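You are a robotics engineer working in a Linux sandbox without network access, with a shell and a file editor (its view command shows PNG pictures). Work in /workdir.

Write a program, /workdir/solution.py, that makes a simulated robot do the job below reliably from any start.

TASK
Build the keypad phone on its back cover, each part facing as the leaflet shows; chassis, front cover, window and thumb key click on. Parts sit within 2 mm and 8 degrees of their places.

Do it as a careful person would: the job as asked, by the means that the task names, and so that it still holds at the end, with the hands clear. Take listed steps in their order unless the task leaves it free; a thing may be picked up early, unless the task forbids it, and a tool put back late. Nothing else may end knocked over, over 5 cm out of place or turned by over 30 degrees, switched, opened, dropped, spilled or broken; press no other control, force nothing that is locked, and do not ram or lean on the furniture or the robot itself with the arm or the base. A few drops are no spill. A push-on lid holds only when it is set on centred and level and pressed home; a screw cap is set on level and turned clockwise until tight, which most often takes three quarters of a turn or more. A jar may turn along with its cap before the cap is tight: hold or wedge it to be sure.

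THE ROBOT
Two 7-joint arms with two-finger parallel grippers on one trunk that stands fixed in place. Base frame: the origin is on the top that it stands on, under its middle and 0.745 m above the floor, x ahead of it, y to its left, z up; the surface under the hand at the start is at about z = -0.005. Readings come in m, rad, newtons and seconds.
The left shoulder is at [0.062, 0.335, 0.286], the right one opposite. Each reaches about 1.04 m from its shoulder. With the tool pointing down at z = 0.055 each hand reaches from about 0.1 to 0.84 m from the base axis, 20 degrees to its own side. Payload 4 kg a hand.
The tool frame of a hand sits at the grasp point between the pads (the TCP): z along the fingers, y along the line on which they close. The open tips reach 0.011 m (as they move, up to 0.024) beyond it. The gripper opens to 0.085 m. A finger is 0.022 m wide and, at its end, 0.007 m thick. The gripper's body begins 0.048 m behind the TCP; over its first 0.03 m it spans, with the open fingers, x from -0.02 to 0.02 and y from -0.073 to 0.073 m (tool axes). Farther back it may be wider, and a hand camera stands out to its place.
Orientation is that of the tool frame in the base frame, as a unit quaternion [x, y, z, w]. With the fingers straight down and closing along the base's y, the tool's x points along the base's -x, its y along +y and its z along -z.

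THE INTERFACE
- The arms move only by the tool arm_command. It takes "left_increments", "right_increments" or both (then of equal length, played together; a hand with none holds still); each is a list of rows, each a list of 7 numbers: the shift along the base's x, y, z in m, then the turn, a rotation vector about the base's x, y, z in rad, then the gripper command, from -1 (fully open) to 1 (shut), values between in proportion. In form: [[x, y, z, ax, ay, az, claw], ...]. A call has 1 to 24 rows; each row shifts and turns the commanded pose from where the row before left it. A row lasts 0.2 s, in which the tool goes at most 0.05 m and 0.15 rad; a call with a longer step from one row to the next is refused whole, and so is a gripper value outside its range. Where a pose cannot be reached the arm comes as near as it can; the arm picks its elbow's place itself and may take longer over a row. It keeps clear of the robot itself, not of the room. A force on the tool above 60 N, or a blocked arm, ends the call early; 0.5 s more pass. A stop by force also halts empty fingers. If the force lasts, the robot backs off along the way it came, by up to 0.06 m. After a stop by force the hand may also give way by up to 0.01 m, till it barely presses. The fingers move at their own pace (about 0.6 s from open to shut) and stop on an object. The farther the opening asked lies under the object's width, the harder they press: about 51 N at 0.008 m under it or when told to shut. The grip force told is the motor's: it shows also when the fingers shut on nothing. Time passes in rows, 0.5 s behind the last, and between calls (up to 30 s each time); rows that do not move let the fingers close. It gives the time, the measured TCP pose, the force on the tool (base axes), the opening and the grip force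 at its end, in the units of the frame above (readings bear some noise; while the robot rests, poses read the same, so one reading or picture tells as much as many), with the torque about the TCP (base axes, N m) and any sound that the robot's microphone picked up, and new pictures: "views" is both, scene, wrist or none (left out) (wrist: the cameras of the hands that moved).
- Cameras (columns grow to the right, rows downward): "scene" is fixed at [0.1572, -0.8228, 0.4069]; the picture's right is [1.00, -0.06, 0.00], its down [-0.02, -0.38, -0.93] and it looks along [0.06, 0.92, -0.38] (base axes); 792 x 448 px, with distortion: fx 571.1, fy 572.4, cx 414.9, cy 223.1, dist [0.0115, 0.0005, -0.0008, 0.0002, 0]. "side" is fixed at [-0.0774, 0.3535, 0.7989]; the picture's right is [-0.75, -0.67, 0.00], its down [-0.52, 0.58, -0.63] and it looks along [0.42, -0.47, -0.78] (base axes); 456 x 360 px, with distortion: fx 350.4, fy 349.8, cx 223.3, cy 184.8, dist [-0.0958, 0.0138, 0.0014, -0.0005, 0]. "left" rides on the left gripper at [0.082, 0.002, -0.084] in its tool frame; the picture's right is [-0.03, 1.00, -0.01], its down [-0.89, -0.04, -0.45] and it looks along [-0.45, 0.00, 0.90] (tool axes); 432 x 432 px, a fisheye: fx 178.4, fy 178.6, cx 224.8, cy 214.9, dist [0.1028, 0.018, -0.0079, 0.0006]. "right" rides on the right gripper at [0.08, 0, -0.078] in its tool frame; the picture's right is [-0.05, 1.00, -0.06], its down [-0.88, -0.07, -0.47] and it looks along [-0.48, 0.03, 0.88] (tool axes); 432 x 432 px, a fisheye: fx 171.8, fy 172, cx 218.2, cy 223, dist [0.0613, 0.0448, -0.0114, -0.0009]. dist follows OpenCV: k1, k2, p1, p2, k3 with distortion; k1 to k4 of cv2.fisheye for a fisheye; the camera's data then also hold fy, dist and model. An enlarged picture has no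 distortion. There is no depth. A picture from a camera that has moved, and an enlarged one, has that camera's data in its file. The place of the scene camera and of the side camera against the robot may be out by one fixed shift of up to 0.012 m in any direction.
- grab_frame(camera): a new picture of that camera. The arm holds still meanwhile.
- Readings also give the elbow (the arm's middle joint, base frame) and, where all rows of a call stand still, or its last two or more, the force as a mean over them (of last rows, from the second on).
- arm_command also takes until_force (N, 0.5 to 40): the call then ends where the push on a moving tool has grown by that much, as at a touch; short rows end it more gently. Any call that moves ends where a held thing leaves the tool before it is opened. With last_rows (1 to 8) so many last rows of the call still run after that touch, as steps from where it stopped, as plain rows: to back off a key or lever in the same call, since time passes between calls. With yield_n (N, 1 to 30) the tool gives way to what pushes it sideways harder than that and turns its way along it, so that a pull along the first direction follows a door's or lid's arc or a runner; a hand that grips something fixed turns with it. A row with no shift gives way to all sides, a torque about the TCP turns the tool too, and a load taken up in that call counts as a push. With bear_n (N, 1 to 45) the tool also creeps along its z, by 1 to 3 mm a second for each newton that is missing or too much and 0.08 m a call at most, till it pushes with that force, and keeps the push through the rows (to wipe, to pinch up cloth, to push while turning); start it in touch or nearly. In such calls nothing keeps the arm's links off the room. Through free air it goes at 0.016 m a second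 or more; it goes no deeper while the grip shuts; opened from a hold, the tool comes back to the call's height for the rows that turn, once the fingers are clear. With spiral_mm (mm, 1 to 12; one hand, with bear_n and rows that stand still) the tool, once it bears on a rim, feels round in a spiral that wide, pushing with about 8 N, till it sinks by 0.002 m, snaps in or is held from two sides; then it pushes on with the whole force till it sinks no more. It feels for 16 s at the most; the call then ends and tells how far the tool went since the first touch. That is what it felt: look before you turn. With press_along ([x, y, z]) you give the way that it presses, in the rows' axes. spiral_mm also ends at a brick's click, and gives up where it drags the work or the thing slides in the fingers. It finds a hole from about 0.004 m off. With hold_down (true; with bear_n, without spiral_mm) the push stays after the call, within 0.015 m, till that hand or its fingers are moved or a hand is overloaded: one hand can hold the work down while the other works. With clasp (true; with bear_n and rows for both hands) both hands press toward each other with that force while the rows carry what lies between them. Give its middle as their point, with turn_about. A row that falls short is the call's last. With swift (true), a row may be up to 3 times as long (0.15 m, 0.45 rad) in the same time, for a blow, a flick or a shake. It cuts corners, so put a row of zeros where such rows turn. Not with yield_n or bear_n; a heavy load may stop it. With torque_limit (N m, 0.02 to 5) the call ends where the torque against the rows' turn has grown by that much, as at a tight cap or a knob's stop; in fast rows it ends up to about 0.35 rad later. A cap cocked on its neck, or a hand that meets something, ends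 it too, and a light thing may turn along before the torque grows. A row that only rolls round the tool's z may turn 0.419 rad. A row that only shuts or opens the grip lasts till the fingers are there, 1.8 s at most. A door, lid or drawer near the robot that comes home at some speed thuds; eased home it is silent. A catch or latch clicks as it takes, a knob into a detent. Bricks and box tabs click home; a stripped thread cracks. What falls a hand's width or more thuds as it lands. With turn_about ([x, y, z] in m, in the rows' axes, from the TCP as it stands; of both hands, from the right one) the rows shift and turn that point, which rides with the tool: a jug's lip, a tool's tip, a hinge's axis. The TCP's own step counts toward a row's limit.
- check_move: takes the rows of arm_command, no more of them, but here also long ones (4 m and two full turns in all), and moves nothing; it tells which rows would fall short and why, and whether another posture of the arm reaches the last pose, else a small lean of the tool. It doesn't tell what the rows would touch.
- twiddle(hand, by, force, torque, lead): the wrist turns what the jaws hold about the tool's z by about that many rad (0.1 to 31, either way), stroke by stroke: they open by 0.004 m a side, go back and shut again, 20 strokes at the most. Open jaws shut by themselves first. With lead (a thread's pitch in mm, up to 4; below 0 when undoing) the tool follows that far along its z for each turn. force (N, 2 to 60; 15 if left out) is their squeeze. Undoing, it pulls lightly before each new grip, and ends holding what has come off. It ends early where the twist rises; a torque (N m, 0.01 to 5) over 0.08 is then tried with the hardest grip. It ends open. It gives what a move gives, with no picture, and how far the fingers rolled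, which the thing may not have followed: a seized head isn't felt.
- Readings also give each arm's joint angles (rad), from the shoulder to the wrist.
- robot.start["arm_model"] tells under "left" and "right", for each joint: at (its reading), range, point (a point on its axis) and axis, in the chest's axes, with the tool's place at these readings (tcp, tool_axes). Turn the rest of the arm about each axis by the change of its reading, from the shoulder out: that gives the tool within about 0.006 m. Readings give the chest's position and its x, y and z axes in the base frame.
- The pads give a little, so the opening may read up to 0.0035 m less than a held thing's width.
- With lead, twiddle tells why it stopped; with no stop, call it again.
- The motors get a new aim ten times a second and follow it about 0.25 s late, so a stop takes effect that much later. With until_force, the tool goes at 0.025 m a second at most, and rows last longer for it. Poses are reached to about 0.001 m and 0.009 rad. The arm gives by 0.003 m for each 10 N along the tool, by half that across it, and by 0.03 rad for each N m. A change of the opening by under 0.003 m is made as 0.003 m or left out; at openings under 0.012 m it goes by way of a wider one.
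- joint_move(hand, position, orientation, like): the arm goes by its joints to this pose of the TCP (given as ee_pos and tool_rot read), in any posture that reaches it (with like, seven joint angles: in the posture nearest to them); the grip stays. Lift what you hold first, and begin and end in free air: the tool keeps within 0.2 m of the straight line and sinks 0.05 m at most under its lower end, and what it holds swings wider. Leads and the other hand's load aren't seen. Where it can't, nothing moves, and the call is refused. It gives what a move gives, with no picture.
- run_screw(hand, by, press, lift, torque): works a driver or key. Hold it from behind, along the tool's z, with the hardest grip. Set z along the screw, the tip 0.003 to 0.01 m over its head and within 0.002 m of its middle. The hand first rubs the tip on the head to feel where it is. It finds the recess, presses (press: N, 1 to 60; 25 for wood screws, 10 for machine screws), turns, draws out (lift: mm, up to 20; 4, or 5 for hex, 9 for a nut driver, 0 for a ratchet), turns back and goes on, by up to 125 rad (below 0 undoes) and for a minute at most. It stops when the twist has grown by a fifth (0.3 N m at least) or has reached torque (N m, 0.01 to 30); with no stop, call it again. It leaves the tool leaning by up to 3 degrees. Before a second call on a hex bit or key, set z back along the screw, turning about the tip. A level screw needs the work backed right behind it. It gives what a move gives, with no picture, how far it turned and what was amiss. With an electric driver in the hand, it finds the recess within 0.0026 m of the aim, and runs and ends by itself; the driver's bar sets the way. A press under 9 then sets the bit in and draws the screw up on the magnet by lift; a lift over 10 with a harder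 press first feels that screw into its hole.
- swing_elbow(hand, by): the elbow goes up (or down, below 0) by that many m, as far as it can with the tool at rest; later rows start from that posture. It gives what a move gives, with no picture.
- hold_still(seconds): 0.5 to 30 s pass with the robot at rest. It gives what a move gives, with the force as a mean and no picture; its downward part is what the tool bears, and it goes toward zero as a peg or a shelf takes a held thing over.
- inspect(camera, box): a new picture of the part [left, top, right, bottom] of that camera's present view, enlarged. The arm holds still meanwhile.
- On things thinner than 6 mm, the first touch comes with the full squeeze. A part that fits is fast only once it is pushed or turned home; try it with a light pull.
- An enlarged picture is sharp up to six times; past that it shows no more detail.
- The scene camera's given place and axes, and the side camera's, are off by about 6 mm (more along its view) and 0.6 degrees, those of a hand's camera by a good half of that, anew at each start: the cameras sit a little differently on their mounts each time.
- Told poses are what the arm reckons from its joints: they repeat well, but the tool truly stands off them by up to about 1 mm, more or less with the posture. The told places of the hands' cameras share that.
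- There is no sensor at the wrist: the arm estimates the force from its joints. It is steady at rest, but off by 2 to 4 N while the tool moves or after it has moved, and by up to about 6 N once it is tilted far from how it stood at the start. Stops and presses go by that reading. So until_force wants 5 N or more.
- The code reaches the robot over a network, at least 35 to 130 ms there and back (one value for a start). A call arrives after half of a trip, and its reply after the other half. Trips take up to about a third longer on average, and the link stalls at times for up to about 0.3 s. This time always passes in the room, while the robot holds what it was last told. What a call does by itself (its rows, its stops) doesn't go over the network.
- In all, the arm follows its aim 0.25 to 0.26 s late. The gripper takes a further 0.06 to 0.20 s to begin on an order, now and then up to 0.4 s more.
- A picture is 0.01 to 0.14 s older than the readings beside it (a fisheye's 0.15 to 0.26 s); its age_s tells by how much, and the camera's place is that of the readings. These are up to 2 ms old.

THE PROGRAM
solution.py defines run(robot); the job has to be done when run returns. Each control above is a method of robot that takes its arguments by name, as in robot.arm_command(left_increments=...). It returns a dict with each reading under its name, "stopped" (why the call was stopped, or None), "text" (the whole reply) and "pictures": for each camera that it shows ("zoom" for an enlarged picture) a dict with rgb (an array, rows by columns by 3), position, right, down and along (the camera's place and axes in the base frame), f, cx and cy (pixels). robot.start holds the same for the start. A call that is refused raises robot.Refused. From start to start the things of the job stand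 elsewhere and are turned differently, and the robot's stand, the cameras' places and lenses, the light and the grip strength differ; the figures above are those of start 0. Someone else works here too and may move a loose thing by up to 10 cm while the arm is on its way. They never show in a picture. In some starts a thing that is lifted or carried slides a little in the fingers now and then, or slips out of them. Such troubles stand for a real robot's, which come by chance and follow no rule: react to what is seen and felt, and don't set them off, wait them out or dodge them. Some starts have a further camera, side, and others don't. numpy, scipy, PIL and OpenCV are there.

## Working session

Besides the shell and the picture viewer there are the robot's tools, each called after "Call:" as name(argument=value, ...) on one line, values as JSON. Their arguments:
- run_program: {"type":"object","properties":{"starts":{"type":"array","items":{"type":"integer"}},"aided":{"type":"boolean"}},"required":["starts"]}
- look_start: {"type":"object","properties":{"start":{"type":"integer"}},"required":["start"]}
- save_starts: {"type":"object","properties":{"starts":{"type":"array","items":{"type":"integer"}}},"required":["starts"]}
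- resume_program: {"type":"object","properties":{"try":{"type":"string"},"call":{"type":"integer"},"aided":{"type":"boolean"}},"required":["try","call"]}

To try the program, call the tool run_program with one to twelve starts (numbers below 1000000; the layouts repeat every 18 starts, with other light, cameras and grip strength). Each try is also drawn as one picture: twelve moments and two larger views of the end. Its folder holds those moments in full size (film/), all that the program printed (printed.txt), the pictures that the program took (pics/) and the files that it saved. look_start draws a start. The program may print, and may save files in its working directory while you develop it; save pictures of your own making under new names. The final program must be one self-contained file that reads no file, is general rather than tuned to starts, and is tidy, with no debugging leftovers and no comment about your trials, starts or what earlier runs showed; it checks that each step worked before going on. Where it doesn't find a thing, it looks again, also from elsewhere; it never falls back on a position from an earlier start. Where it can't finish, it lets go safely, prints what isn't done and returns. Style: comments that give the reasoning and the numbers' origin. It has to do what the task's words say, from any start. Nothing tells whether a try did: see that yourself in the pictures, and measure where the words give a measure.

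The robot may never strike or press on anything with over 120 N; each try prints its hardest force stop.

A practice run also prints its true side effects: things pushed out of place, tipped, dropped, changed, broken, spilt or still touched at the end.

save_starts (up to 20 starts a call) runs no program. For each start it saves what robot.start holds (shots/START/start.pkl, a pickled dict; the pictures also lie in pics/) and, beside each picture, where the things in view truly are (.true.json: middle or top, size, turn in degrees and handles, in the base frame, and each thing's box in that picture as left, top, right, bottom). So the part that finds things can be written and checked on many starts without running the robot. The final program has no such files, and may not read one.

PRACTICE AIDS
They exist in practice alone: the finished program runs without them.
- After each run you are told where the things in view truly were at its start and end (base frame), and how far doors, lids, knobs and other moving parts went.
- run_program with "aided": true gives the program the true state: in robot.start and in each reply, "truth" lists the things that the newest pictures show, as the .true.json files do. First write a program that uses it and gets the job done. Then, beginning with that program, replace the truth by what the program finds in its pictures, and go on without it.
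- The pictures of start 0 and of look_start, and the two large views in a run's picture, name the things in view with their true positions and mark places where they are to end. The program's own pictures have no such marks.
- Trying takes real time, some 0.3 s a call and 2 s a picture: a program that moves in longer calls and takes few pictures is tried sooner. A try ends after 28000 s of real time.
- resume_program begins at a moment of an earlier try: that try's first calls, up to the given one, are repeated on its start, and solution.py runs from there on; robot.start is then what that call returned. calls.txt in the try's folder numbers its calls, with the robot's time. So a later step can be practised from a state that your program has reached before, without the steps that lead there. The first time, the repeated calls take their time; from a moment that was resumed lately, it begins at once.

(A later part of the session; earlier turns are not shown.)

```bash
cd /workdir && cat dev/src/40_calibrate.py dev/src/45_grasp.py dev/src/50_arm.py
```

```text
# ------------------------------------------------------------------ calibration

def pads_in(views):
    """Each view with each finger that it shows."""
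    return [(view, pose) for view in views for _, pose in hand_things(view)[:2]
            if view.covers(view.project(apply(pose, FINGER_SHAPE.middle)))]


def rough_camera_fix(views):
    """Where the camera sits on its bracket, from pictures of the finger pads taken in one pose."""
    camera_fix = np.eye(4)
    for reach in (14, 4):
        moved, _ = best_shift([Edges(view, FINGER_SHAPE, pose) for view, pose in pads_in(views)], [reach] * 3)
        camera_fix = camera_fix @ shift(*-moved @ views[0].told[:3, :3])
        for view in views:
            view.pose = view.told @ camera_fix
    return camera_fix


def calibrate(finger_views, cover_views, camera_fix, cover, scale):
    """Solve for the camera's true mounting together with the back cover's pose and size.

    The pads tie the camera to the tool; the cover, seen from several places, gives the
    camera's aim and the scale. Also returns the least share of edges that fitted.
    """
    count = len(cover_views)
    firmness = 1 / np.r_[[5] * 3, [0.01] * 3, [5] * 3, 0.003, 0.003, 0.05, 0.03, [0.25] * 3 * count]
    # Turning about the fingertips keeps the rough fit of the pads while the aim is searched.
    tips = shift(*apply(inv(finger_views[0].told @ camera_fix) @ finger_views[0].tool, (0, 0, 0)))

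    def unpack(x):
        return camera_fix @ tips @ nudge(x) @ inv(tips), cover @ nudge(x[6:]), scale * (1 + x[12])

    x = np.zeros(len(firmness))
    pads = pads_in(finger_views)
    spread = np.r_[[0.3] * 3, [0.004] * 3, [0.5] * 3, 0, 0, 0.005, 0.005, [0] * 3 * count]
    for reach, blur, seeds in ((2.5, 0.7, 12), (1.2, 0.3, 1), (0.6, 0.15, 1)):
        fix, pose, size = unpack(x)
        for view in finger_views + cover_views:
            view.pose = view.told @ fix
        shape, stops = Shape(SHAPES["back cover"], size), (Shape(STOPS, size), pose)
        edges = [Edges(view, FINGER_SHAPE, pad) for view, pad in pads]
        edges += [Edges(view, shape, pose, [stops, *hand_things(view)]) for view in cover_views]

        def place(x, size=size):
            fix, pose, new_size = unpack(x)
            grown = pose @ np.diag([*[new_size / size] * 3, 1])
            return [inv(view.told @ fix) @ pad for view, pad in pads] + [
                inv(view.told @ fix) @ shift(*drift) @ grown for view, drift in zip(cover_views, x[13:].reshape(-1, 3))]

        x, shares = settle([e.search(reach) for e in edges], place, x, spread, firmness, blur, seeds)
    return *unpack(x), shares


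# ------------------------------------------------------------------ ways to grip

# tool: where the hand closes; hold: the part's pose in the tool frame; room: the gap beside each finger
# on the way down; spare: how much higher the fingers might just still grip; purpose: "seat" if the part can
# go straight onto the phone, "aside" if it must be set down and gripped anew, "turn" to turn it over.
Grasp = namedtuple("Grasp", "cost tool hold width room spare purpose")

FACES = [np.eye(4), turn(x=np.pi), *(turn(*angle * axis) for axis in np.eye(3)[:2] for angle in (-np.pi / 2, np.pi / 2))]


def resting(shape, pose):
    """A frame in the middle of the face that a part lies on, z up, and the part's size along its axes."""
    face = max(FACES, key=lambda face: (pose @ face)[2, 2])
    size = np.abs(face[:3, :3].T) @ (shape.body.w, shape.body.h, shape.height)
    return pose @ shift(*shape.middle) @ face @ shift(z=-size[2] / 2), size


def finger_points(width, room):
    """The undersides of both fingers while they close on a part, in the tool frame.

    The tips have rounded corners, and a bracket stands out behind each pad from 10 mm up.
    """
    tips = [(x, y, up) for x, up in ((-11, 4), (-9, 1), (-6, 0), (-3, 0), (0, 0), (3, 0), (6, 0), (9, 1), (11, 4))
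            for y in np.linspace(1.5, 7 + room, 5)]
    brackets = [(x, y + room, up) for x in (-8, 0, 8) for y, up in ((11, 10), (16, 14), (21, 20))]
    return np.array([(x, side * (width / 2 + y), tip_reach(width) - up) for x, y, up in tips + brackets for side in (-1, 1)])


def grasps(name, shape, pose, scale):
    """The ways to take a part by two opposite sides, each with a cost for how awkward it is."""
    part = PARTS[name]
    frame, size = resting(shape, pose)
    upright = pose[:3, 2] @ frame[:3, 2] > 0.9
    for spin in range(0, 360, 15 if shape.round else 90):
        across = frame @ turn(z=np.radians(spin))
        width, length = size[:2] if spin % 180 == 0 else size[1::-1]
        if width > WIDE - 10:
            continue
        # Round and square parts look the same turned, so any closing line counts as their width.
        alike = upright and (shape.round or spin % part.period == 0)
        fits_seat = alike or upright and spin == 180
        offsets = [0, -4, 4] + ([-15, 15, -30, 30] if length > 80 else [-length / 2, length / 2])
        for offset, lean, room in itertools.product(offsets, np.radians(range(-30, 31, 10)), (4, 2)):
            # The seats leave room for fingers only at mid-length; the shells are gripped from outside the phone.
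            direct = fits_seat and (abs(offset) <= 4 or length > 100)
            tips = part.tips * scale if direct else min(0.8, part.tips)
            # A leaning finger grips with the lower corner of its tip, 7 mm off its middle.
            tool = (across @ shift(y=offset, z=tips + abs(lean)) @ turn(z=np.pi / 2) @ DOWN @ turn(y=lean)
                    @ shift(x=7 * np.sign(lean), z=-tip_reach(width)))
            hold = inv(tool) @ (across if alike else pose)
            on_pad = apply(hold, shape.middle)[0]
            if shape.small and (abs(on_pad) > 7.5 if lean == 0 else offset != 0):
                continue
            cost = 6 * abs(lean) + 0.15 * abs(offset) ** 0.7 + (room < 4)
            purpose = "seat" if direct else "aside"
            if not upright and hold[0, 2] > -0.4 and abs(hold[1, 2]) < 0.5:
                # Leaning back lifts the camera's side; the part should then touch down before the pad's corner.
                purpose, cost = "turn", cost + 0.3 * on_pad - (30 * hold[0, 2] if hold[2, 2] > 0.7 else 0)
            spare = (shape.body.z1 if upright else size[2]) - tips - 2
            yield Grasp(cost + 6 * (purpose == "aside"), tool, hold, width, room, max(spare, 0), purpose)


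def assembly(names, scale):
    """The phone built so far, in its stops, as one shape. Hollow parts come first, so as to cut no others."""
    slabs = []
    for name in sorted(names, key=lambda name: (name != "front cover", name != "back cover")):
        x, y, z = PARTS[name].seat
        slabs += [s._replace(x=s.x + x, y=s.y + y, z0=s.z0 + z, z1=s.z1 + z) for s in SHAPES[name] + LIPS.get(name, [])]
    return Shape(slabs + STOPS, scale)


# ------------------------------------------------------------------ arms

class Trouble(Exception):
    """A step did not work as planned; the caller looks again and retries."""


WIDE = 80.0      # keeps the fingers out of the picture, and off their end stops, where the gap reads wrong
READY = np.array([300.0, 0.0, 370.0])      # over the middle of what both arms reach
WRIST = (0, 0, -312)
# Balls (x, y, z, radius) in the tool frame round the camera, the two knuckles, the palm and the wrist.
HAND = np.array([(82, 0, -84, 35), (0, 50, -60, 25), (0, -50, -60, 25), (0, 0, -130, 55), (*WRIST, 80)], float)


def yaw(tool):
    """The turn of a tool about the vertical from DOWN, taken from its closing line, which a lean leaves alone."""
    return np.arctan2(-tool[0, 1], tool[1, 1])


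class Arm:
    """One arm with its gripper and hand camera."""

    ROW_MM, ROW_RAD = 40.0, 0.14      # a row may take 50 mm and 0.15 rad

    def __init__(self, robot, side):
        self.robot, self.side = robot, side
        self.sign = 1 if side == "left" else -1
        chest = 1000 * np.array(robot.start["chest position"])
        self.shoulder = chest + 1000 * np.array(robot.start["arm_model"][side]["point"][0]) * (1, 1, 0)
        self.snapped = False
        self.read(robot.start)
        self.aim, self.opening = self.pose, WIDE
        self.lens = View(robot.start["pictures"][side])
        self.mount = inv(self.pose) @ self.lens.told
        self.camera_fix = np.eye(4)
        self.finger_views = []

    def read(self, reply):
        self.pose = shift(*1000 * np.array(reply[self.side + "_ee_pos"]))
        self.pose[:3, :3] = Rotation.from_quat(reply[self.side + "_tool_rot"]).as_matrix()
        self.gap = 1000 * reply[self.side + "_finger_gap"]
        self.force = np.array(reply[self.side + "_ft_force"])
        self.joints = np.array(reply[self.side + "_joint angles"])
        self.snapped |= "snap" in str(reply.get("heard"))
        if reply.get("heard") or reply["stopped"]: note("   !!", reply.get("heard"), reply["stopped"], self.pose[:3, 3], self.force)  #DEV

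    def row(self, start, goal):
        return np.r_[(goal[:3, 3] - start[:3, 3]) / 1000, rotvec(goal @ inv(start)), 1 - 2 * self.opening / 85]

    def follow(self, *path, pace=ROW_MM, rest=0, **options):
        """Go through the poses at `pace` mm a row, then stand for `rest` rows."""
        rows = []
        path = [*path, *[path[-1]] * rest]
        for start, goal in zip([self.aim, *path], path):
            row = self.row(start, goal)
            count = max(1, int(np.ceil(max(1000 * norm(row[:3]) / pace, norm(row[3:6]) / self.ROW_RAD))))
            rows += [[*(row[:6] / count).tolist(), float(row[6])]] * count
        for first in range(0, len(rows), 24):
            reply = self.robot.arm_command(**{self.side + "_increments": rows[first:first + 24]}, **options)
            self.read(reply)
            if reply["stopped"]:
                self.aim = self.pose
                raise Trouble(reply["stopped"])
        self.aim = path[-1]

    def move(self, *path, rest=2, **options):
        """Follow a path in free air. Rows are relative, so counting on from the measured pose keeps errors from adding up."""
        self.follow(*path, rest=rest, **options)
        self.aim = self.pose

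    def can_follow(self, path):
        rows = [self.row(a, b).tolist() for a, b in zip([self.aim, *path], path)]
        try:
            verdict = self.robot.check_move(**{self.side + "_increments": rows})["text"]
        except self.robot.Refused:
            note("   check refused")  #DEV
            return False
        if "short" in verdict: note("   no way", self.side, path[-1][:3, 3], np.degrees([yaw(path[-1]), np.pi - tilt(path[-1])]), verdict[:110].replace("\n", " "))  #DEV
        return "short" not in verdict

    def servo(self, goal, tolerance):
        """Correct the aim by the measured pose. The motors take it in steps of 1 mm and half a degree."""
        for _ in range(4):
            spin = rotvec(goal @ inv(self.pose))
            spin *= np.abs(spin) > 0.008
            tips = (0, 0, tip_reach(self.gap))
            miss = apply(goal, tips) - apply(self.pose, tips)
            miss *= np.abs(miss) > tolerance
            if not (miss.any() or spin.any()):
                return
            if norm(miss) > 5:
                raise Trouble("the arm does not get to its aim")
            self.move(placed(turn(*spin) @ self.aim, self.aim[:3, 3] + np.round(miss)))
            if _ > 1: note("   servo", _, miss, np.degrees(spin), self.pose[:3, 3] - goal[:3, 3], self.joints)  #DEV

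    def set_opening(self, opening):
        self.opening = opening
        self.follow(self.aim, rest=3)

    def rise(self, height, **options):
        if self.aim[2, 3] < height:
            self.follow(placed(self.aim, [*self.aim[:2, 3], height]), **options)

    def swing(self, pose, joints):
        """Go by the joints, which also puts the arm into a known posture.

        The tool may stray and sink 50 mm on the way, so it starts well over the leaflet's top at 290 mm.
        """
        for inward in (0, 0.3, 0.6):      # stretched out, the arm cannot rise straight up
            x, y = self.aim[:2, 3] + inward * (READY[:2] - self.aim[:2, 3])
            path = [shift(z=40) @ self.aim, placed(self.aim, (x, y, 380))]
            if self.aim[2, 3] < 340 and self.can_follow(path):
                self.follow(*path)
        self.read(self.robot.joint_move(
            hand=self.side, position=(pose[:3, 3] / 1000).tolist(),
            orientation=Rotation.from_matrix(pose[:3, :3]).as_quat().tolist(), like=joints))
        self.aim = self.pose

    def park(self):
        """Fold up high over the arm's own column, clear of the other arm and of the wall."""
        self.swing(shift(220, 388 * self.sign, 500) @ turn(z=1.39 * self.sign) @ DOWN,
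                   [-0.35, -0.25, 0, 1.3, 0, 2.0, 2.1])

    def get_ready(self):
        """Elbow up and the hand over the work."""
        self.swing(shift(*READY + (0, 60 * self.sign, 0)) @ DOWN, [0.8, 0.2, 0, 1.6, 0, 1.4, 2.3])

    def bearing(self, point):
        return np.arctan2(point[1] - self.shoulder[1], point[0] - self.shoulder[0])

    def roll(self, tool):
        """The angle of the last joint with the elbow up; its range ends at 3.05 rad either way."""
        return wrap(np.pi + self.sign * (self.bearing(apply(tool, WRIST)) - yaw(tool)))

    def strain(self, tool):
        """By about how many mm a pose is out of easy reach, or too near a column or the head's pole.

        The elbow's range keeps the wrist 255 to 720 mm from the shoulder.
        """
        balls = apply(tool, HAND[:, :3])
        stretch = norm(balls[-1] - self.shoulder)
        posts = self.shoulder[:2] * [(1, 1), (1, -1), (0, 0)]
        crowding = (HAND[:, 3:] + 50 - norm(balls[:, None, :2] - posts)).max()
        return max(0, 265 - stretch, stretch - 705) + max(0, crowding) + 30 * max(0, abs(self.roll(tool)) - 2.9)

    def route(self, goal, height, via=None):
        """Up to `height`, across and down to the goal, turning the way that the last joint has room for.

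        With `via`, all of the turning is done over that point.
        """
        start = self.aim
        first, last = (turn(z=-self.bearing(pose[:3, 3])) @ pose for pose in (start, goal))
        wanted = self.sign * (self.joints[6] - self.roll(goal))
        swing = wanted + wrap(yaw(last) - yaw(first) - wanted)
        lean = rotvec(turn(z=-swing) @ last @ inv(first))
        a, b = (np.r_[pose[:2, 3], max(pose[2, 3], height)] for pose in (start, goal))
        if via is None:
            steps = int(min(8, 1 + norm(b - a) / 80 + abs(swing) / 0.7))
            stations = zip(np.linspace(a, b, steps + 1), np.linspace(0, 1, steps + 1))
        else:
            via = np.r_[via[:2], max(a[2], b[2])]
            stations = [*zip(np.linspace(a, via, 4), [0] * 4), *zip([via] * 5, np.arange(1, 6) / 6),
                        *zip(np.linspace(via, b, 4), [1] * 4)]
        path = []
        for point, done in stations:
            pose = placed(turn(z=self.bearing(point) + swing * done) @ turn(*lean * done) @ first, point)
            # A straight line may pass nearer to the column than the elbow can fold.
            out = apply(pose, WRIST) - self.shoulder
            path.append(shift(*unit(out * (1, 1, 0)) * max(0, 262 - norm(out))) @ pose)
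        return [*path, goal]

    def zoom(self, points):
        """An enlarged picture that just holds these points."""
        pixels = self.lens.pixels(apply(inv(self.pose @ self.mount @ self.camera_fix), points))
        size = self.lens.rgb.shape[0]
        low, high = np.clip(pixels.min(0), 0, size), np.clip(pixels.max(0), 0, size)
        half = max((high - low).max() / 2, size / 13)      # no more detail past six times
        middle = np.clip((low + high) / 2, half, size - half)
        frame = [int(round(v)) for v in (*(middle - half), *(middle + half))]
        reply = self.robot.inspect(camera=self.side, box=frame)
        self.snapped |= "snap" in str(reply.get("heard"))
        view = View(reply["pictures"]["zoom"], self)
        keep(view)  #DEV
        return view

    def study_fingers(self):
        """Picture both pads at two openings; they tell where the camera sits on the hand."""
        for opening in (30, WIDE):
            self.set_opening(opening)
            for y in (-opening / 2 - 3, opening / 2 + 3):
                ends = [(0, y, tip_reach(opening) - 42), (15, y, tip_reach(opening) + 8)]
                self.finger_views.append(self.zoom(apply(self.pose, ends)))
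        self.camera_fix = rough_camera_fix(self.finger_views)
```

```bash
cd /workdir && cat dev/src/60_bench.py
```

```text
# ------------------------------------------------------------------ the bench: moving about and looking

# Places of the camera about what it looks at (ahead, left, up), far enough apart to give its height
# and off the vertical, where the lamp glares. The fingers are then 70 mm up and clear the leaflet's foot.
CLOSE_EYES = [(-45, 55, 165), (-45, -55, 165), (-100, 0, 165), (-95, 90, 165), (-95, -90, 165),
              (0, 110, 165), (0, -110, 165)]
SIDE_EYES = [(-20, 110, 150), (-20, -110, 150)]
COVER_EYES = [(-60, 0, 260), (-30, 80, 160), (-30, -80, 160), (-80, 0, 170)]
# Places of the tool (x, y either side) from which the whole bench is pictured, taken in turn.
SURVEY_SPOTS = [(340, 170), (390, 110), (310, 130)]
LEAFLET_SLOPE = np.radians(54)
BLOCK, MAT = 7.0, 4.0      # height of the blocks that some parts lie on; thickness of the mat


class Bench:
    """What is known about the work, and the moves that find it out. One arm works at a time."""

    def __init__(self, robot):
        self.robot = robot
        self.arms = [Arm(robot, side) for side in ("right", "left")]
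        self.arm = None
        self.refusals = Counter()      # by arm: how often it found no way to the present part
        # Each arm misjudges its place by up to 1 mm and each camera has its own colour cast.
        self.phones, self.mat_colours = {}, {}
        self.scale, self.shapes, self.built = None, {}, None
        self.seated = ["back cover"]
        self.guesses = {}              # by loose part: [(score, pose)], the likeliest first
        self.misses = []               # where the present part was expected in vain
        self.axes = np.eye(4)          # on the mat under the phone, x toward the leaflet
        self.mat_bounds = np.array([(-100, -260), (120, 260)])      # in those axes; on the safe side until seen
        self.survey_spots = itertools.cycle(SURVEY_SPOTS)
        self.free_spots = None         # rows of x, y and the bare mat's radius round that point

    @property
    def phone(self):
        return self.phones[self.arm]

    @property
    def floor(self):
        return self.axes[2, 3]

    def missing(self):
        return [name for name in PARTS if name not in self.seated]

    def loose(self, but=None):
        """(shape, pose) of the loose parts, where they most likely lie."""
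        return [(self.shapes[name], self.guesses[name][0][1]) for name in self.missing()
                if name != but and self.guesses.get(name)]

    def off_mat(self, points):
        """How far points lie outside the mat's edges; negative on it."""
        local = apply(inv(self.axes), points)[..., :2]
        return np.maximum(self.mat_bounds[0] - local, local - self.mat_bounds[1]).max(-1)

    # ---- moving

    def intrusion(self, tool):
        """How deep the hand reaches into the table, the leaflet or the next work place.

        The leaflet leans back from the mat's far edge; a rack of tall things stands 125 mm left of its far left corner.
        """
        tips = [(0, y, 10, 12) for y in (-self.arm.opening / 2, self.arm.opening / 2)]
        balls = np.vstack([HAND, tips])
        ahead, left, up = apply(inv(self.axes @ shift(*self.mat_bounds[1])) @ tool, balls[:, :3]).T
        leaflet = np.minimum((ahead - 5) * np.sin(LEAFLET_SLOPE) - up * np.cos(LEAFLET_SLOPE), 295 - up)
        rack = np.minimum(ahead + 15, left - 105)
        return max(0, (np.maximum(leaflet, rack) + balls[:, 3]).max(), (balls[:, 3] - up)[:len(HAND)].max())

    def awkwardness(self, tool, arm=None):
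        """A cost in the units of a grasp's."""
        turned = abs(wrap(yaw(tool) - heading(self.axes)))
        return 0.3 * (arm or self.arm).strain(tool) + self.intrusion(tool) + 0.15 * turned

    def travel(self, goal, height=None, then=()):
        """Go to a pose if there is a way there and on through the poses in `then`; tells whether there was."""
        arm = self.arm
        pace = arm.ROW_MM if height is None else 20      # a part that slips at 0.1 m/s does not fly far
        height = self.floor + 65 if height is None else height
        allowed = max(self.intrusion(arm.aim), self.intrusion(goal)) + 2
        for via in (None, apply(self.axes, (0, 0, 0))):
            paths = (arm.route(goal, height + extra, via) for extra in (0, 30, 70, 130, 260))
            path = next((path for path in paths if max(map(self.intrusion, path)) <= allowed), None)
            if path and arm.can_follow([*path, *then]):
                arm.move(*path, pace=pace, rest=3)
                return True
        return False

    def no_way(self, aim):
        """Put the arm back into its plain posture, and favour the other one for the next try."""
        self.refusals[self.arm] += 1
        self.arm.get_ready()
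        return Trouble(f"the {self.arm.side} arm finds no way to {aim}")

    def use(self, arm):
        if arm is not self.arm:
            if self.arm:
                self.arm.park()
            self.arm = arm
            arm.get_ready()
            note("ARM", arm.side)  #DEV
        if not arm.finger_views:
            arm.study_fingers()
        if self.phones and arm not in self.phones and not self.measure_cover(next(iter(self.phones.values()))):
            raise self.no_way("measure the phone")

    # ---- looking

    def look_at(self, point, radius, eyes=CLOSE_EYES, count=2, axes=None):
        """Pictures of a circle from `count` places. The hand turns about the point where it has to."""
        arm = self.arm
        arm.rise(self.floor + 65)
        arm.opening = WIDE
        options = []
        for (rank, eye), spin in itertools.product(enumerate(eyes), np.radians(range(-150, 181, 30))):
            frame = placed(self.axes if axes is None else axes, point) @ turn(z=spin)
            tool = frame @ shift(*eye) @ DOWN @ shift(*-arm.mount[:3, 3])
            lift = self.intrusion(tool) / np.cos(LEAFLET_SLOPE)
            tool = shift(z=lift) @ tool
            options.append((self.awkwardness(tool) + 0.02 * lift + abs(np.sin(spin)) + 0.3 * rank, tool))
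        views = []
        for _, tool in sorted(options, key=lambda option: option[0])[:40]:
            eye = (tool @ arm.mount)[:3, 3]
            if all(norm(eye - view.told[:3, 3]) > 85 for view in views) and self.travel(tool):
                views.append(arm.zoom(ring(point, radius)))
                if len(views) == count:
                    return views
        raise self.no_way("look from")

    def picture_bench(self):
        """Enlarged pictures of the left and of the right of the bench, overlapping in the middle."""
        arm = self.arm
        x, y = next(self.survey_spots)
        arm.rise(self.floor + 65)
        arm.opening = WIDE
        halves = []
        for sign in (1, -1):
            # Leaning back by 0.15 rad moves the fingers out of the way of the far parts.
            if self.travel(shift(x, sign * y, 330) @ turn(y=0.15) @ DOWN):
                corners = itertools.product(range(-60, 570, 210), range(-200, 490, 230))
                halves.append((sign, [arm.zoom([(u + du, sign * (v + dv), 0) for du in (-10, 105, 220)
                                                for dv in (-10, 115, 240)]) for u, v in corners]))
        return halves

    def maps(self, halves):
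        """Each half as one picture, true to scale 9 mm up, about where the parts' tops are."""
        for _, views in halves:
            for view in views:
                view.pose = view.told @ self.arm.camera_fix
        return [overhead(views, (-60, 145 * sign - 345), (570, 145 * sign + 345), self.floor + 9, 1.0)
                for sign, views in halves]

    def measure_cover(self, guess):
        """Calibrate the arm's camera on the back cover; tells whether that was there."""
        arm = self.arm
        # The phone's long side points at the leaflet.
        self.axes = placed(turn(z=wrap(heading(guess) + np.pi / 2, np.pi)), guess[:3, 3])
        views = self.look_at(guess[:3, 3], 85, COVER_EYES, 4)
        trials = []
        for scale in [self.scale] if self.scale else np.linspace(0.88, 1.12, 13):
            pose, vote = align(views, Shape(SHAPES["back cover"], scale), guess, (14, 14, 24))
            trials.append((vote, (pose, scale)))
        fix, (pose, scale) = arm.camera_fix, best_of(trials)[1]
        for _ in range(2):
            fix, pose, scale, shares = calibrate(arm.finger_views, views, fix, pose, scale)
        # The outline is the same end for end; the lens hole and the grille tell the top.
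        shape = Shape(SHAPES["back cover"], scale)
        ends = [judge(views, shape, pose @ turn(z=spin), [0.5] * 3 + [0.002] * 3, radius=1.2) for spin in (0, np.pi)]
        note("cover", arm.side, six(fix), six(pose), "%.4f" % scale, np.array(shares), ends[0][0], ends[1][0])  #DEV
        if ends[1][0] > ends[0][0]:
            fix, pose, scale, shares = calibrate(arm.finger_views, views, fix, ends[1][1], scale)
        if min(shares[-len(views):]) < 0.25:
            return False
        arm.camera_fix, self.phones[arm] = fix, pose
        self.axes = placed(turn(z=wrap(heading(pose) + np.pi / 2, np.pi)), pose[:3, 3])
        beside = apply(pose, [(x, y, 0) for x in (-42, -36, 36, 42) for y in range(-60, 61, 6)])
        self.mat_colours[arm] = np.median([sample(view.rgb, view.project(beside)) for view in views], axis=(0, 1))
        self.scale = (scale + (self.scale or scale)) / 2
        self.shapes = {name: Shape(slabs, self.scale) for name, slabs in SHAPES.items()}
        self.built = assembly(self.seated, self.scale)
        return True

    def find_cover(self):
        """Find and measure the back cover, then spot the other parts in the same pictures."""
        halves = self.picture_bench()
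        shape = Shape(SHAPES["back cover"])
        found = [search(view, "back cover", shape, 3) for view in self.maps(halves)]
        # A drawing on the leaflet is not at the table's height, so the two halves put it in different places.
        pairs = [(a[0] * b[0], a[1], b[1]) for a, b in itertools.product(found[0], found[-1])
                 if norm(a[1][:2, 3] - b[1][:2, 3]) < 30] if found else []
        for _, one, other in sorted(pairs, key=lambda pair: -pair[0])[:2]:
            middle = (one[:2, 3] + other[:2, 3]) / 2
            if self.measure_cover(shift(*middle) @ turn(z=heading(one))):
                return self.read_maps(self.maps(halves))
        raise Trouble("the back cover is not to be seen")

    def survey(self):
        self.read_maps(self.maps(self.picture_bench()))

    def read_maps(self, maps):
        """Note the mat's edges, its free spots and where each missing part may be."""
        if not maps:
            raise self.no_way("picture the bench")
        mat, free = [], []
        for view in maps:
            bare = (mat_like(cv2.medianBlur(view.rgb, 5), self.mat_colours[self.arm]) & view.seen).astype(np.uint8)
            _, labels, sizes, _ = cv2.connectedComponentsWithStats(cv2.morphologyEx(bare, cv2.MORPH_OPEN, np.ones((7, 7))))
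            mat.append(view.spots[(sizes[:, cv2.CC_STAT_AREA] > 5000)[labels] & (labels > 0)])
            room = cv2.distanceTransform(bare, cv2.DIST_L2, 5)
            free.append(np.dstack([view.spots[..., :2], room])[::10, ::10].reshape(-1, 3))
        mat = apply(inv(self.axes), np.concatenate(mat))[:, :2]
        if len(mat):
            self.mat_bounds = np.percentile(mat, (0.2, 99.8), axis=0)
        self.free_spots = np.concatenate(free)

        # Small parts resemble details of large ones and the leaflet's drawings, so such places count for less.
        taken = [(Shape([box("unseen", 76, 142, 0, 7)], self.scale), self.phone)]

        def credit(point):
            covered = any(outside(shape.body, apply(inv(pose), point)) < 1 for shape, pose in taken)
            behind = apply(inv(self.axes), point)[0] - self.mat_bounds[1, 0]
            if self.off_mat(point) > 200 or behind > 100:      # farther than anyone moves a part
                return 0.0
            return 0.3 if covered or behind > 5 else 1.0

        note("mat", self.mat_bounds.ravel())  #DEV
        for name in sorted(self.missing(), key=lambda name: -self.shapes[name].radius * (name != "thumb key")):
            shape, guesses = self.shapes[name], []
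            found = [(score * credit(apply(pose, shape.middle)), pose)
                     for view in maps for score, pose in search(view, name, shape, 14 if shape.round else 4)]
            for score, pose in sorted(found, key=lambda item: -item[0]):
                if score > 0.03 and all(norm(pose[:2, 3] - kept[:2, 3]) > 12 for _, kept in guesses):
                    guesses.append((score, pose))
            self.guesses[name] = guesses
            taken += [(shape, pose) for score, pose in guesses[:1] if score > 0.15]
            note("  spot", name, *["%.2f %s" % (s, np.round(p[:2, 3])) for s, p in guesses[:3]])  #DEV

    def find(self, name, choose_arm):
        """The exact pose of a loose part, and close pictures of it. If it is not where it was, the bench is searched anew."""
        shape = self.shapes[name]
        for look in range(8):
            if look % 3 == 1:
                self.survey()
            _, guess = best_of((score * 0.5 ** sum(norm(pose[:2, 3] - miss[:2]) < 12 for miss in self.misses), pose)
                               for score, pose in self.guesses[name])
            if guess is None:
                continue
            self.use(choose_arm(name, guess))
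            self.misses += [guess[:3, 3]] * 2      # until it is seen there
            point = apply(guess, shape.middle)
            over_phone = outside(self.shapes["back cover"].body, apply(inv(self.phone), point)) < 0
            point[2] = self.floor + (self.built.height - 4 if over_phone else 4)
            for _ in range(2):      # a part found well off the middle may be cut off, so look again
                views = self.look_at(point, shape.radius + 20)
                score, pose = pin_down(views, name, shape, point, shape.radius + 25)
                note(" look", name, point, "%.2f" % score, six(pose) if score else "", tag(name, views, pose))  #DEV
                if score < 0.15 or norm(apply(pose, shape.middle) - point) < 12:
                    break
                point = apply(pose, shape.middle)
            # True parts score over 0.35. An empty block passes for the camera's underside, so doubt that at first.
            if score > 0.28 and not (look == 0 and name == "camera" and tilt(pose) > 1 > tilt(guess)):
                pose = self.refine(name, pose, views)
                self.guesses[name] = [(score, pose), *(other for other in self.guesses[name] if other[1] is not guess)]
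                del self.misses[-2:]
                return pose, views
        raise Trouble("it is not to be seen")

    def refine(self, name, pose, views):
        """Settle what two pictures from above leave open: the exact height, or which way a part on its side faces."""
        shape = self.shapes[name]
        frame, _ = resting(shape, pose)
        if abs(pose[:3, 2] @ frame[:3, 2]) < 0.5:
            edgewise = turn(z=np.arctan2(pose[1, 2], pose[0, 2]) + np.pi / 2)
            views = self.look_at(frame[:3, 3], shape.radius + 15, SIDE_EYES, axes=edgewise)
            ways = [fit(views, shape, frame @ turn(z=spin) @ inv(frame) @ pose, [1, 1, 1, 0.003, 0.003, 0.05])[0]
                    for spin in (0, np.pi)]
            note(" sides", [mismatch(views, shape, way) for way in ways], tag(name, views, ways[0]))  #DEV
            pose = min(ways, key=lambda way: mismatch(views, shape, way))
            frame, _ = resting(shape, pose)
        # A level part lies on the table, the mat or a block; that tells its height about as well as the pictures do.
        step = min(self.phone[2, 3] + np.array([-MAT, 0, BLOCK * self.scale]) - frame[2, 3], key=abs)
        if tilt(frame) < 0.015 and abs(step) < 2:
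            pose, _ = fit(views, shape, shift(z=0.6 * step) @ pose, [1, 1, 0.05, 0.002, 0.002, 0.02], radius=1.2)
        return pose

    def relief(self, name, pose, views):
        """A function that tells how high things stand at points round a part, the part itself left out."""
        shape = self.shapes[name]
        half = int(shape.radius) + 30
        corner = apply(pose, shape.middle)[:2] - half
        xs, ys = np.meshgrid(*[np.arange(2.0 * half)] * 2)
        ground = np.dstack([xs + corner[0], ys + corner[1], 0 * xs + self.phone[2, 3]])
        phone = [(self.built, self.phone)] * bool(norm(pose[:2, 3] - self.phone[:2, 3]) < half + 75)
        shown, bare = np.zeros((2, *xs.shape), bool)
        for view in views:
            eye, pixels = view.pose[:3, 3], view.project(ground)
            hits = cast([(shape, pose), *phone, *hand_things(view)], eye, unit(ground - eye).reshape(-1, 3))
            in_sight = view.covers(pixels) & np.isinf(hits.depth).reshape(xs.shape)
            shown |= in_sight
            bare |= in_sight & mat_like(sample(cv2.medianBlur(view.rgb, 5), pixels), self.mat_colours[self.arm])
        # What hides the mat from every side is taken for a block; specks under 3 mm are print or fringes.
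        off_mat = self.off_mat(ground)
        blocks = cv2.erode((shown & ~bare & (off_mat < -3)).astype(np.uint8), np.ones((3, 3)))
        heights = np.where(cv2.dilate(blocks, np.ones((5, 5))), BLOCK * self.scale, np.where(off_mat < 8, 0, -MAT))
        if phone:
            above = ground.reshape(-1, 3) + 50 * UP
            heights = np.maximum(heights, 50 - cast(phone, above, np.tile(-UP, (len(above), 1))).depth.reshape(xs.shape))
        for other, other_pose in self.loose(but=name):      # their height is not known, so as if on a block
            heights[(outside(other.body, apply(inv(other_pose), ground)) < 3) & ~bare] = BLOCK + other.height + 1
        heights = (heights + self.phone[2, 3]).astype(np.float32)
        return lambda points: sample(heights, points[:, :2] - corner)
```

```bash
cd /workdir && cat dev/src/70_build.py dev/debug.py dev/build.sh
```

```text
# ------------------------------------------------------------------ building

SQUEEZE = 3.0      # mm under a part's width: about 30 N
HOVER = 9.0        # mm over the seat: clear of the tallest guides, the chassis's pins
TRIES = 16         # for each part; setting it aside or turning it over takes one


class Builder(Bench):
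    """Takes the parts one by one in the leaflet's order and fits them."""

    def __init__(self, robot):
        super().__init__(robot)
        self.held = None            # (name, grasp) while a part is in the fingers
        self.bad_grasps = []        # tool poses at which the present part was not got
        self.rejected = False       # whether the present part lies by its seat and would not go home

    def seat(self, name):
        return self.phone @ shift(*self.scale * np.array(PARTS[name].seat))

    def seat_tools(self, name, hold, start, arm=None):
        """(cost, tool pose) for each way round that puts a held part in its seat, the best first."""
        # Across the phone, a finger does not fit between the buzzer and the earpiece.
        seat = self.seat(name) @ turn(z=np.pi / 2 * (name == "buzzer"))
        tools = [seat @ turn(z=spin) @ inv(hold) for spin in (0, np.pi)[:1 + (PARTS[name].period < 360)]]
        # A part that only looks symmetric is best turned no more than it has to be.
        care = 1.0 if 0 < PARTS[name].period < 360 else 0.05
        return sorted(((self.awkwardness(tool, arm) + care * abs(wrap(yaw(tool) - yaw(start))), tool) for tool in tools),
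                      key=lambda option: option[0])

    def options(self, name, pose, arm, relief=None):
        """The grasps of a part, the best first, with the costs of reaching and of what is in the fingers' way."""
        found = []
        for grasp in grasps(name, self.shapes[name], pose, self.scale):
            tool, cost = grasp.tool, grasp.cost + self.awkwardness(grasp.tool, arm)
            if grasp.purpose == "seat":
                cost += self.seat_tools(name, grasp.hold, tool, arm)[0][0]
            if relief:
                points = apply(tool, finger_points(grasp.width, grasp.room))
                clash = np.maximum(relief(points) - points[:, 2], 0)
                cost += 1.5 * min(clash.max(), 5) + 10 * np.mean(clash > grasp.spare)
            cost += sum(3 for bad in self.bad_grasps
                        if norm(bad[:3, 3] - tool[:3, 3]) < 3 and abs(bad[:3, 1] @ tool[:3, 1]) > 0.9)
            found.append(grasp._replace(cost=cost))
        return sorted(found, key=lambda grasp: grasp.cost)

    def choose_arm(self, name, pose):
        return min(self.arms, key=lambda arm: self.options(name, pose, arm)[0].cost
                   + 0.8 * (arm is not self.arm) + 8 * self.refusals[arm])

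    def carry_height(self, name, tool, hold):
        """The tool's height at which a held part and the fingers pass 8 mm over everything on the bench."""
        shape = self.shapes[name]
        tops = [self.floor + max(self.built.height, 22), *(apply(pose, other.points)[:, 2].max() for other, pose in self.loose(name))]
        return max(tops) + 8 + tool[2, 3] - apply(tool @ hold, shape.points)[:, 2].min()

    def holding(self):
        """The pads give 0.5 mm on a part; without one the fingers close on to their aim."""
        return self.held is not None and abs(self.arm.gap - self.held[1].width) < 1.6

    def reach_down(self, grasp, away):
        """Bring the open fingers down beside a part. If the ground stops them early they bear on it, so as not to ride up."""
        arm = self.arm
        arm.follow(inv(away) @ arm.aim, pace=4, until_force=14)
        arm.move(arm.aim, rest=1)
        for _ in range(3):
            high = arm.pose[2, 3] - grasp.tool[2, 3]
            if high > grasp.spare + 0.6:
                raise Trouble("the fingers stand on something")
            if high > 0.4:
                arm.move(shift(z=-1) @ arm.aim)

    def pick(self, name, pose, views):
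        arm, shape = self.arm, self.shapes[name]
        options = self.options(name, pose, arm, self.relief(name, pose, views))
        away = shift(*20 * resting(shape, pose)[0][:3, 2])
        refused = []
        for grasp in options:
            if grasp.cost > options[0].cost + 7 * (1 + self.refusals[arm]) or len(refused) > 20:
                raise self.no_way("grip it")
            arm.opening = grasp.width + 2 * grasp.room
            if all(norm(rotvec(inv(tool) @ grasp.tool)) > 0.1 for tool in refused):
                if self.travel(away @ grasp.tool, then=[grasp.tool]):
                    break
                refused.append(grasp.tool)
        else:
            raise self.no_way("grip it")
        note(" grasp %.1f" % grasp.cost, grasp.purpose, "room", grasp.room, "hold", grasp.hold[:3, 3], "yaw,lean", np.degrees([yaw(grasp.tool), np.pi - tilt(grasp.tool)]))  #DEV

        arm.servo(away @ grasp.tool, 0.6)
        view = arm.zoom(ring(apply(pose, shape.middle), shape.radius + 8))
        seen, share = fit([view], shape, pose, [1, 1, 0.1, 0.003, 0.003, 0.03])
        note("  there %.2f" % share, six(inv(pose) @ seen), tag(name, [view], seen))  #DEV
        if share < 0.3 or norm(seen[:3, 3] - pose[:3, 3]) > 2.5:
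            raise Trouble("it has been moved")
        try:
            self.reach_down(grasp, away)
            # The closing fingers centre the part and square it.
            hold = shift(*(inv(arm.pose) @ grasp.tool)[:3, 3] * (1, 0, 1)) @ grasp.hold
            self.held = name, grasp._replace(hold=hold)
            arm.set_opening(grasp.width - SQUEEZE)
            note("  grip %.1f of %.1f" % (arm.gap, grasp.width), six(inv(grasp.tool) @ arm.pose), arm.force)  #DEV
            if not self.holding():
                raise Trouble(f"the fingers closed to {arm.gap:.1f} mm instead of {grasp.width:.1f}")
        except Trouble:
            self.held = None
            self.bad_grasps.append(grasp.tool)
            if share < 0.5:      # it may have been something else
                self.misses.append(pose[:3, 3])
            arm.set_opening(grasp.width + 2 * grasp.room)
            raise
        self.rejected = arm.snapped = False
        arm.follow(shift(*away[:3, 3] / 3) @ arm.aim, pace=4)
        arm.rise(self.carry_height(name, arm.aim, hold), pace=8)

    def lower(self, goal, lag):
        """Straight down until the tool stays `lag` mm behind its aim (2.3 N a mm), then ease off.

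        Returns how far over the goal it stopped. It aims little deeper than the goal, in case the part is gone.
        """
        arm = self.arm
        top, start = arm.aim, arm.pose[2, 3]
        for depth in np.round(start - goal[2, 3]) + np.arange(-3, lag + 3, 2):
            arm.follow(shift(z=-depth) @ top, pace=2, rest=1)
            behind = depth - (start - arm.pose[2, 3])
            if behind >= lag or not self.holding():
                break
        high = arm.pose[2, 3] - goal[2, 3]
        note("  lower", arm.pose[:3, 3] - goal[:3, 3], "behind %.1f" % behind, arm.force, "gap %.1f" % arm.gap)  #DEV
        arm.follow(shift(z=max(0, np.round(behind - 1))) @ arm.aim, pace=2, rest=1)
        return high

    def let_go(self):
        """Open by 2 mm a side, which is what the seats leave, and draw the fingers back."""
        arm, (name, grasp) = self.arm, self.held
        self.guesses[name] = [(1.0, arm.pose @ grasp.hold)]
        self.misses, self.bad_grasps, self.held = [], [], None
        arm.set_opening(grasp.width + 4)
        arm.follow(shift(z=8) @ arm.aim @ shift(z=-8), pace=4)

    def set_aside(self):
        """Lay the held part on a free spot of the mat: level and the right way round, or tipped toward its underside."""
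        arm, (name, grasp) = self.arm, self.held
        shape = self.shapes[name]
        if grasp.purpose == "turn":
            # At 57 degrees the hand still clears the mat, and a box on its side is well past its tipping point.
            attitude, need = self.axes @ DOWN @ turn(y=1.0), 50
        else:
            frame, _ = resting(shape, DOWN @ grasp.hold)
            attitude, need = inv(frame) @ DOWN, shape.radius + 16
            top = (attitude @ grasp.hold)[:3, 2]
            attitude = (self.phone if abs(top[2]) > 0.5 else self.axes @ turn(z=np.pi - np.arctan2(top[1], top[0]))) @ attitude
        spots, room = self.free_spots[:, :2], self.free_spots[:, 2]
        for other, pose in self.loose(but=name):
            room = np.minimum(room, outside(other.body, apply(inv(pose), np.c_[spots, 0 * room + pose[2, 3]])))
        costs = np.maximum(need - room, 0) + 0.01 * norm(spots - self.phone[:2, 3]) + 0.005 * norm(spots - arm.aim[:2, 3])
        options = []
        for spin in np.radians(range(-150, 181, 30)):
            tool = placed(turn(z=spin) @ attitude, (0, 0, 0))
            lowest = min(apply(tool @ grasp.hold, shape.points)[:, 2].min(), apply(tool, finger_points(grasp.width, 2))[:, 2].min())
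            tool = shift(*-apply(tool @ grasp.hold, shape.middle)[:2], self.phone[2, 3] - lowest) @ tool
            for k in np.argsort(costs)[:30]:
                goal = shift(*spots[k]) @ tool
                options.append((costs[k] + self.awkwardness(goal) + 0.5 * abs(spin), goal))
        refused = []
        for _, goal in sorted(options, key=lambda option: option[0]):
            if any(norm(tool[:3, 3] - goal[:3, 3]) < 60 and abs(wrap(yaw(tool) - yaw(goal))) < 0.1 for tool in refused):
                continue
            if self.travel(shift(z=HOVER) @ goal, self.carry_height(name, arm.aim, grasp.hold), then=[goal]):
                note(" aside", goal[:3, 3], np.degrees(yaw(goal)), arm.joints)  #DEV
                self.lower(goal, 1.5)
                return self.let_go()
            refused.append(goal)
        raise Trouble("there is no way to a free spot")

    def look_in_hand(self):
        """Measure how the part sits in the fingers; tells whether it has slid."""
        arm, (name, grasp) = self.arm, self.held
        shape = self.shapes[name]
        if not self.holding():
            raise Trouble("it has slipped out")
        view = arm.zoom(ring(apply(arm.pose @ grasp.hold, shape.middle), shape.radius + 6))
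        score, hold, slid = held_pose(view, shape, grasp.hold, [(self.built, self.phone)])
        tag(name, [view], view.tool @ hold)  #DEV
        # One picture does not tell how deep a small part has slid.
        if score < 0.15 or slid and shape.small:
            raise Trouble("it has slid in the fingers")
        self.held = name, grasp._replace(hold=hold)
        return slid

    def place(self):
        """Carry the held part over its seat, measure both from there, and set it in."""
        arm, (name, grasp) = self.arm, self.held
        height = self.carry_height(name, arm.aim, grasp.hold)
        if not any(self.travel(placed(tool, [*tool[:2, 3], max(height, tool[2, 3] + HOVER)]), height, then=[tool])
                   for _, tool in self.seat_tools(name, grasp.hold, arm.aim)):
            self.refusals[arm] += 1
            raise Trouble(f"the {arm.side} arm finds no way to the seat")
        self.look_in_hand()
        # The phone has play in its stops, and one camera place for part and phone cancels the arm's errors.
        view = arm.zoom(ring(apply(self.phone, (0, 0, 10)), 65))
        hidden = [(self.shapes[name], view.tool @ self.held[1].hold)]
        phone, share = fit([view], self.built, self.phone, [0.6, 0.6, 0.1, 0.002, 0.002, 0.01], hidden, 2)
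        note("  phone %.2f" % share, six(inv(self.phone) @ phone), tag(tuple(self.seated), [view], phone))  #DEV
        if share > 0.2:
            self.phones[arm] = phone
        for _ in range(3):
            tools = [tool for _, tool in self.seat_tools(name, self.held[1].hold, arm.aim)]
            goal = min(tools, key=lambda tool: norm(rotvec(inv(arm.aim) @ tool)))
            arm.move(shift(z=HOVER) @ goal, pace=8)
            arm.servo(shift(z=HOVER) @ goal, (0.5, 0.5, 1.2))
            if not self.look_in_hand():
                break
        with contextlib.suppress(Trouble):      # a part that snaps on may be drawn out of the fingers
            self.lower(goal, 3.5)      # 8 N take it down the seat's lead-in
        self.let_go()

    def press(self, name, force):
        """Push on a part with shut fingers, in steps of 7 N, until it clicks or bears `force`."""
        arm = self.arm
        arm.rise(self.floor + 65)
        arm.opening = 0.0
        spot = self.seat(name) @ shift(*self.scale * np.array(PARTS[name].press) + tip_reach(0) * UP)
        tools = sorted((spot @ turn(z=spin) @ DOWN for spin in np.pi / 2 * np.array([1, -1])), key=self.awkwardness)
        if not any(self.travel(shift(z=6) @ tool, then=[tool]) for tool in tools):
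            raise self.no_way("press it")
        top, idle, aim = arm.aim, arm.force, shift(z=-4) @ arm.aim
        try:
            for _ in range(12):
                push = arm.force - idle
                if arm.snapped or norm(push) > force - 2:
                    break
                # The arm sags sideways as it presses; 0.15 mm for each newton takes that out.
                aim = shift(*0.15 * push[:2], -np.clip((force - norm(push)) / 2.3, 1, 3)) @ aim
                arm.follow(aim, pace=2, rest=1)
            note("  press", arm.pose[:3, 3] - spot[:3, 3], arm.force - idle, arm.snapped)  #DEV
        finally:
            arm.follow(top, shift(z=10) @ top, pace=6)

    def offsets(self, names):
        """Look at the phone: how far each of these parts is from its seat, as (sideways, up), or None if not seen."""
        views = self.look_at(apply(self.phone, (0, 0, 10)), 66 * self.scale)
        on_phone = list(dict.fromkeys(self.seated + names))
        phone, share = fit(views, assembly(on_phone, self.scale), self.phone, [1, 1, 0.2, 0.002, 0.002, 0.015])
        note("  look phone %.2f" % share, six(inv(self.phone) @ phone), tag(tuple(on_phone), views, phone))  #DEV
        if share > 0.2:
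            self.phones[self.arm] = placed(turn(z=heading(phone)), [*phone[:2, 3], self.phone[2, 3]])
        found = {}
        for name in names:
            shape, seat = self.shapes[name], phone @ inv(self.phone) @ self.seat(name)
            rest = [(assembly([other for other in on_phone if other != name], self.scale), phone)]
            lean = min(0.03, 0.7 / shape.radius)
            score, pose = judge(views, shape, seat, [1, 1, 1, lean, lean, 0.05 * (not shape.round) + 0.001], rest)
            moves = apply(pose, shape.points) - apply(seat, shape.points)
            found[name] = (norm(moves[:, :2]).max(), moves[:, 2].max()) if score > 0.2 else None
            note("   off", name, "%.2f" % score, six(inv(seat) @ pose), np.array(found[name] or 0))  #DEV
        return found

    def secure(self, name):
        """See that a part just set in is home, pressing it if need be, and that its neighbours still are."""
        arm, clicks = self.arm, PARTS[name].clicks
        since_click = list(itertools.takewhile(lambda other: not PARTS[other].clicks, self.seated[:0:-1]))
        neighbours = [] if clicks else [other for other in since_click if other != "board"]
        for pressed in (False, True):
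            found = self.offsets([name, *neighbours])
            # A seat's lead-in is 1.1 mm wide and its lips are at least 1.8 mm high.
            home = {other: offset is not None and offset[0] < 1.5 and offset[1] < 1.5 for other, offset in found.items()}
            if clicks:      # short of its click a part stands at least 0.5 mm high
                home[name] = arm.snapped or pressed and home[name] and found[name][1] < 0.3
            if home[name]:
                break
            if pressed or found[name] is None or found[name][0] > 2.2:
                self.rejected = True
                raise Trouble("it is not in its seat")
            self.press(name, 52 if clicks else 10)      # a click takes up to 42 N, and the arm stops at 60
        self.seated.append(name)
        for other in neighbours:
            if not home[other]:
                print(f"{other}: it has left its seat")
                self.guesses[other] = [(1.0, self.seat(other))]
                self.seated.remove(other)
        self.built = assembly(self.seated, self.scale)
        self.misses, self.bad_grasps, self.refusals, arm.snapped = [], [], Counter(), False

    def fit_part(self, name):
        note("==", name)  #DEV
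        pose, views = self.find(name, self.choose_arm)
        # A part that was dropped over its seat may have fallen right in.
        if self.rejected or norm(pose[:3, 3] - self.seat(name)[:3, 3]) > 2.5 or tilt(pose) > 0.3:
            self.pick(name, pose, views)
            if self.held[1].purpose != "seat":
                return self.set_aside()
            self.place()
        self.secure(name)

    def free_hand(self):
        """After trouble: lay a part that is still held on the mat, or note where it fell."""
        if self.holding():
            try:
                return self.set_aside()
            except (Trouble, self.robot.Refused) as trouble:
                print(f"while setting it aside: {trouble}")
        if self.holding():      # no better place is left than straight below
            with contextlib.suppress(Trouble):
                self.arm.follow(shift(z=self.floor + 20 - self.arm.aim[2, 3]) @ self.arm.aim, pace=3, until_force=8)
            self.let_go()
        elif self.held:
            name, grasp = self.held
            self.guesses[name] = [(1.0, self.arm.pose @ grasp.hold)]
            self.misses, self.bad_grasps, self.held = [], [], None

    def attempt(self, label, step, *arguments):
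        """Run a step; if it goes wrong, say why and get the hand free. Tells whether it went through."""
        try:
            step(*arguments)
            return True
        except (Trouble, self.robot.Refused, ValueError) as trouble:      # the last: a picture with nothing to fit
            print(f"{label}: {trouble}")
            if isinstance(trouble, ValueError): import traceback; note(traceback.format_exc())  #DEV
            note("TROUBLE", label, trouble)  #DEV
            with contextlib.suppress(Trouble, self.robot.Refused):
                self.free_hand()
            return False

    def prepare(self, arm):
        self.use(arm)
        if not self.guesses:
            self.find_cover()

    def build(self):
        for arm in self.arms * 2:      # twice, as one arm may be in the other's way at first
            self.attempt("parking", arm.park)
        # Both cameras are calibrated while the back cover is still bare.
        for arm in self.arms * 3:
            if arm not in self.phones or not self.guesses:
                self.attempt("back cover", self.prepare, arm)
        tries = Counter()
        while self.guesses and self.missing() and tries[self.missing()[0]] < TRIES:
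            name = self.missing()[0]
            tries[name] += 1
            self.attempt(name, self.fit_part, name)


def run(robot):
    builder = Builder(robot)
    try:
        builder.build()
    finally:
        dump(builder)  #DEV
        if builder.arm:
            builder.attempt("letting go", builder.free_hand)
            builder.attempt("parking", builder.arm.park)
    print("Not fitted: " + ", ".join(builder.missing()) if builder.missing() else "The phone is built.")


import pickle as _pickle, time as _time
_log=[None]; _views=[]; _tags=[]; _t0=_time.time()
np.set_printoptions(precision=2,suppress=True,linewidth=200)
def note(*a):
    if _log[0] is None: _log[0]=open('log.txt','w',1)
    print(*a,*(['t=%d'%(_time.time()-_t0),'@%d'%_n[0]] if a[0]=='==' else ['@%d'%_n[0]] if a[0]=='TROUBLE' or a[0].startswith(('  grip','  lower')) else []),file=_log[0])
def six(p): return np.round(np.r_[p[:3,3],np.degrees(rotvec(p))],1)
def keep(v): v.index=len(_views); _views.append(v)
def tag(name,views,pose): _tags.append((name,[v.index for v in views],pose)); return '#%d'%(len(_tags)-1)
def dump(b):
    _pickle.dump(dict(views=[{k:x for k,x in v.__dict__.items() if k!='rgb'} for v in _views],tags=_tags,scale=b.scale,phones={a.side:p for a,p in b.phones.items()},axes=b.axes,mat_bounds=b.mat_bounds,mats={a.side:p for a,p in b.mat_colours.items()}),open('meta.pkl','wb'))
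    note('==','end')
import re as _re
class _Spy:
    def __init__(s,r): s.r=r; s.f=open('trace.txt','w',1); s.n=0; s.start=r.start; s.Refused=r.Refused
    def __getattr__(s,name):
        fn=getattr(s.r,name)
        def call(**k):
            s.n+=1; _n[0]=s.n; rep=fn(**k)
            if name in('arm_command','joint_move','hold_still'):
                side=k.get('hand') or ('left' if 'left_increments' in k else 'right'); rows=np.array(k.get(side+'_increments',[[0]*7]))
                extra=[l for l in rep['text'].split('\n') if not _re.match(r'(time_s|left_|right_|chest|truth)',l)]
                print(s.n,name[:3],side[0],len(rows),np.round(rows[:,:3].sum(0)*1000,1),np.round(np.degrees(rows[:,3:6].sum(0)),1),'%.1f'%((1-rows[-1,6])*42.5),{a:b for a,b in k.items() if 'incr' not in a and name[0]=='a'} or '',
                      '->',np.round(1000*np.array(rep[side+'_ee_pos']),1),np.array(rep[side+'_ft_force']),'%.1f'%(1000*rep[side+'_finger_gap']),rep[side+'_grip_force'],'t',rep['time_s'],'|',np.array(rep[side+'_joint angles']),' '.join(extra)[:200],file=s.f)
            return rep
        return call
_n=[0]; _run=run
def run(robot): _run(_Spy(robot))
#!/bin/bash
cd /workdir; cat dev/src/*.py > dev/lib.py; cat dev/lib.py $@ > solution.py
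```

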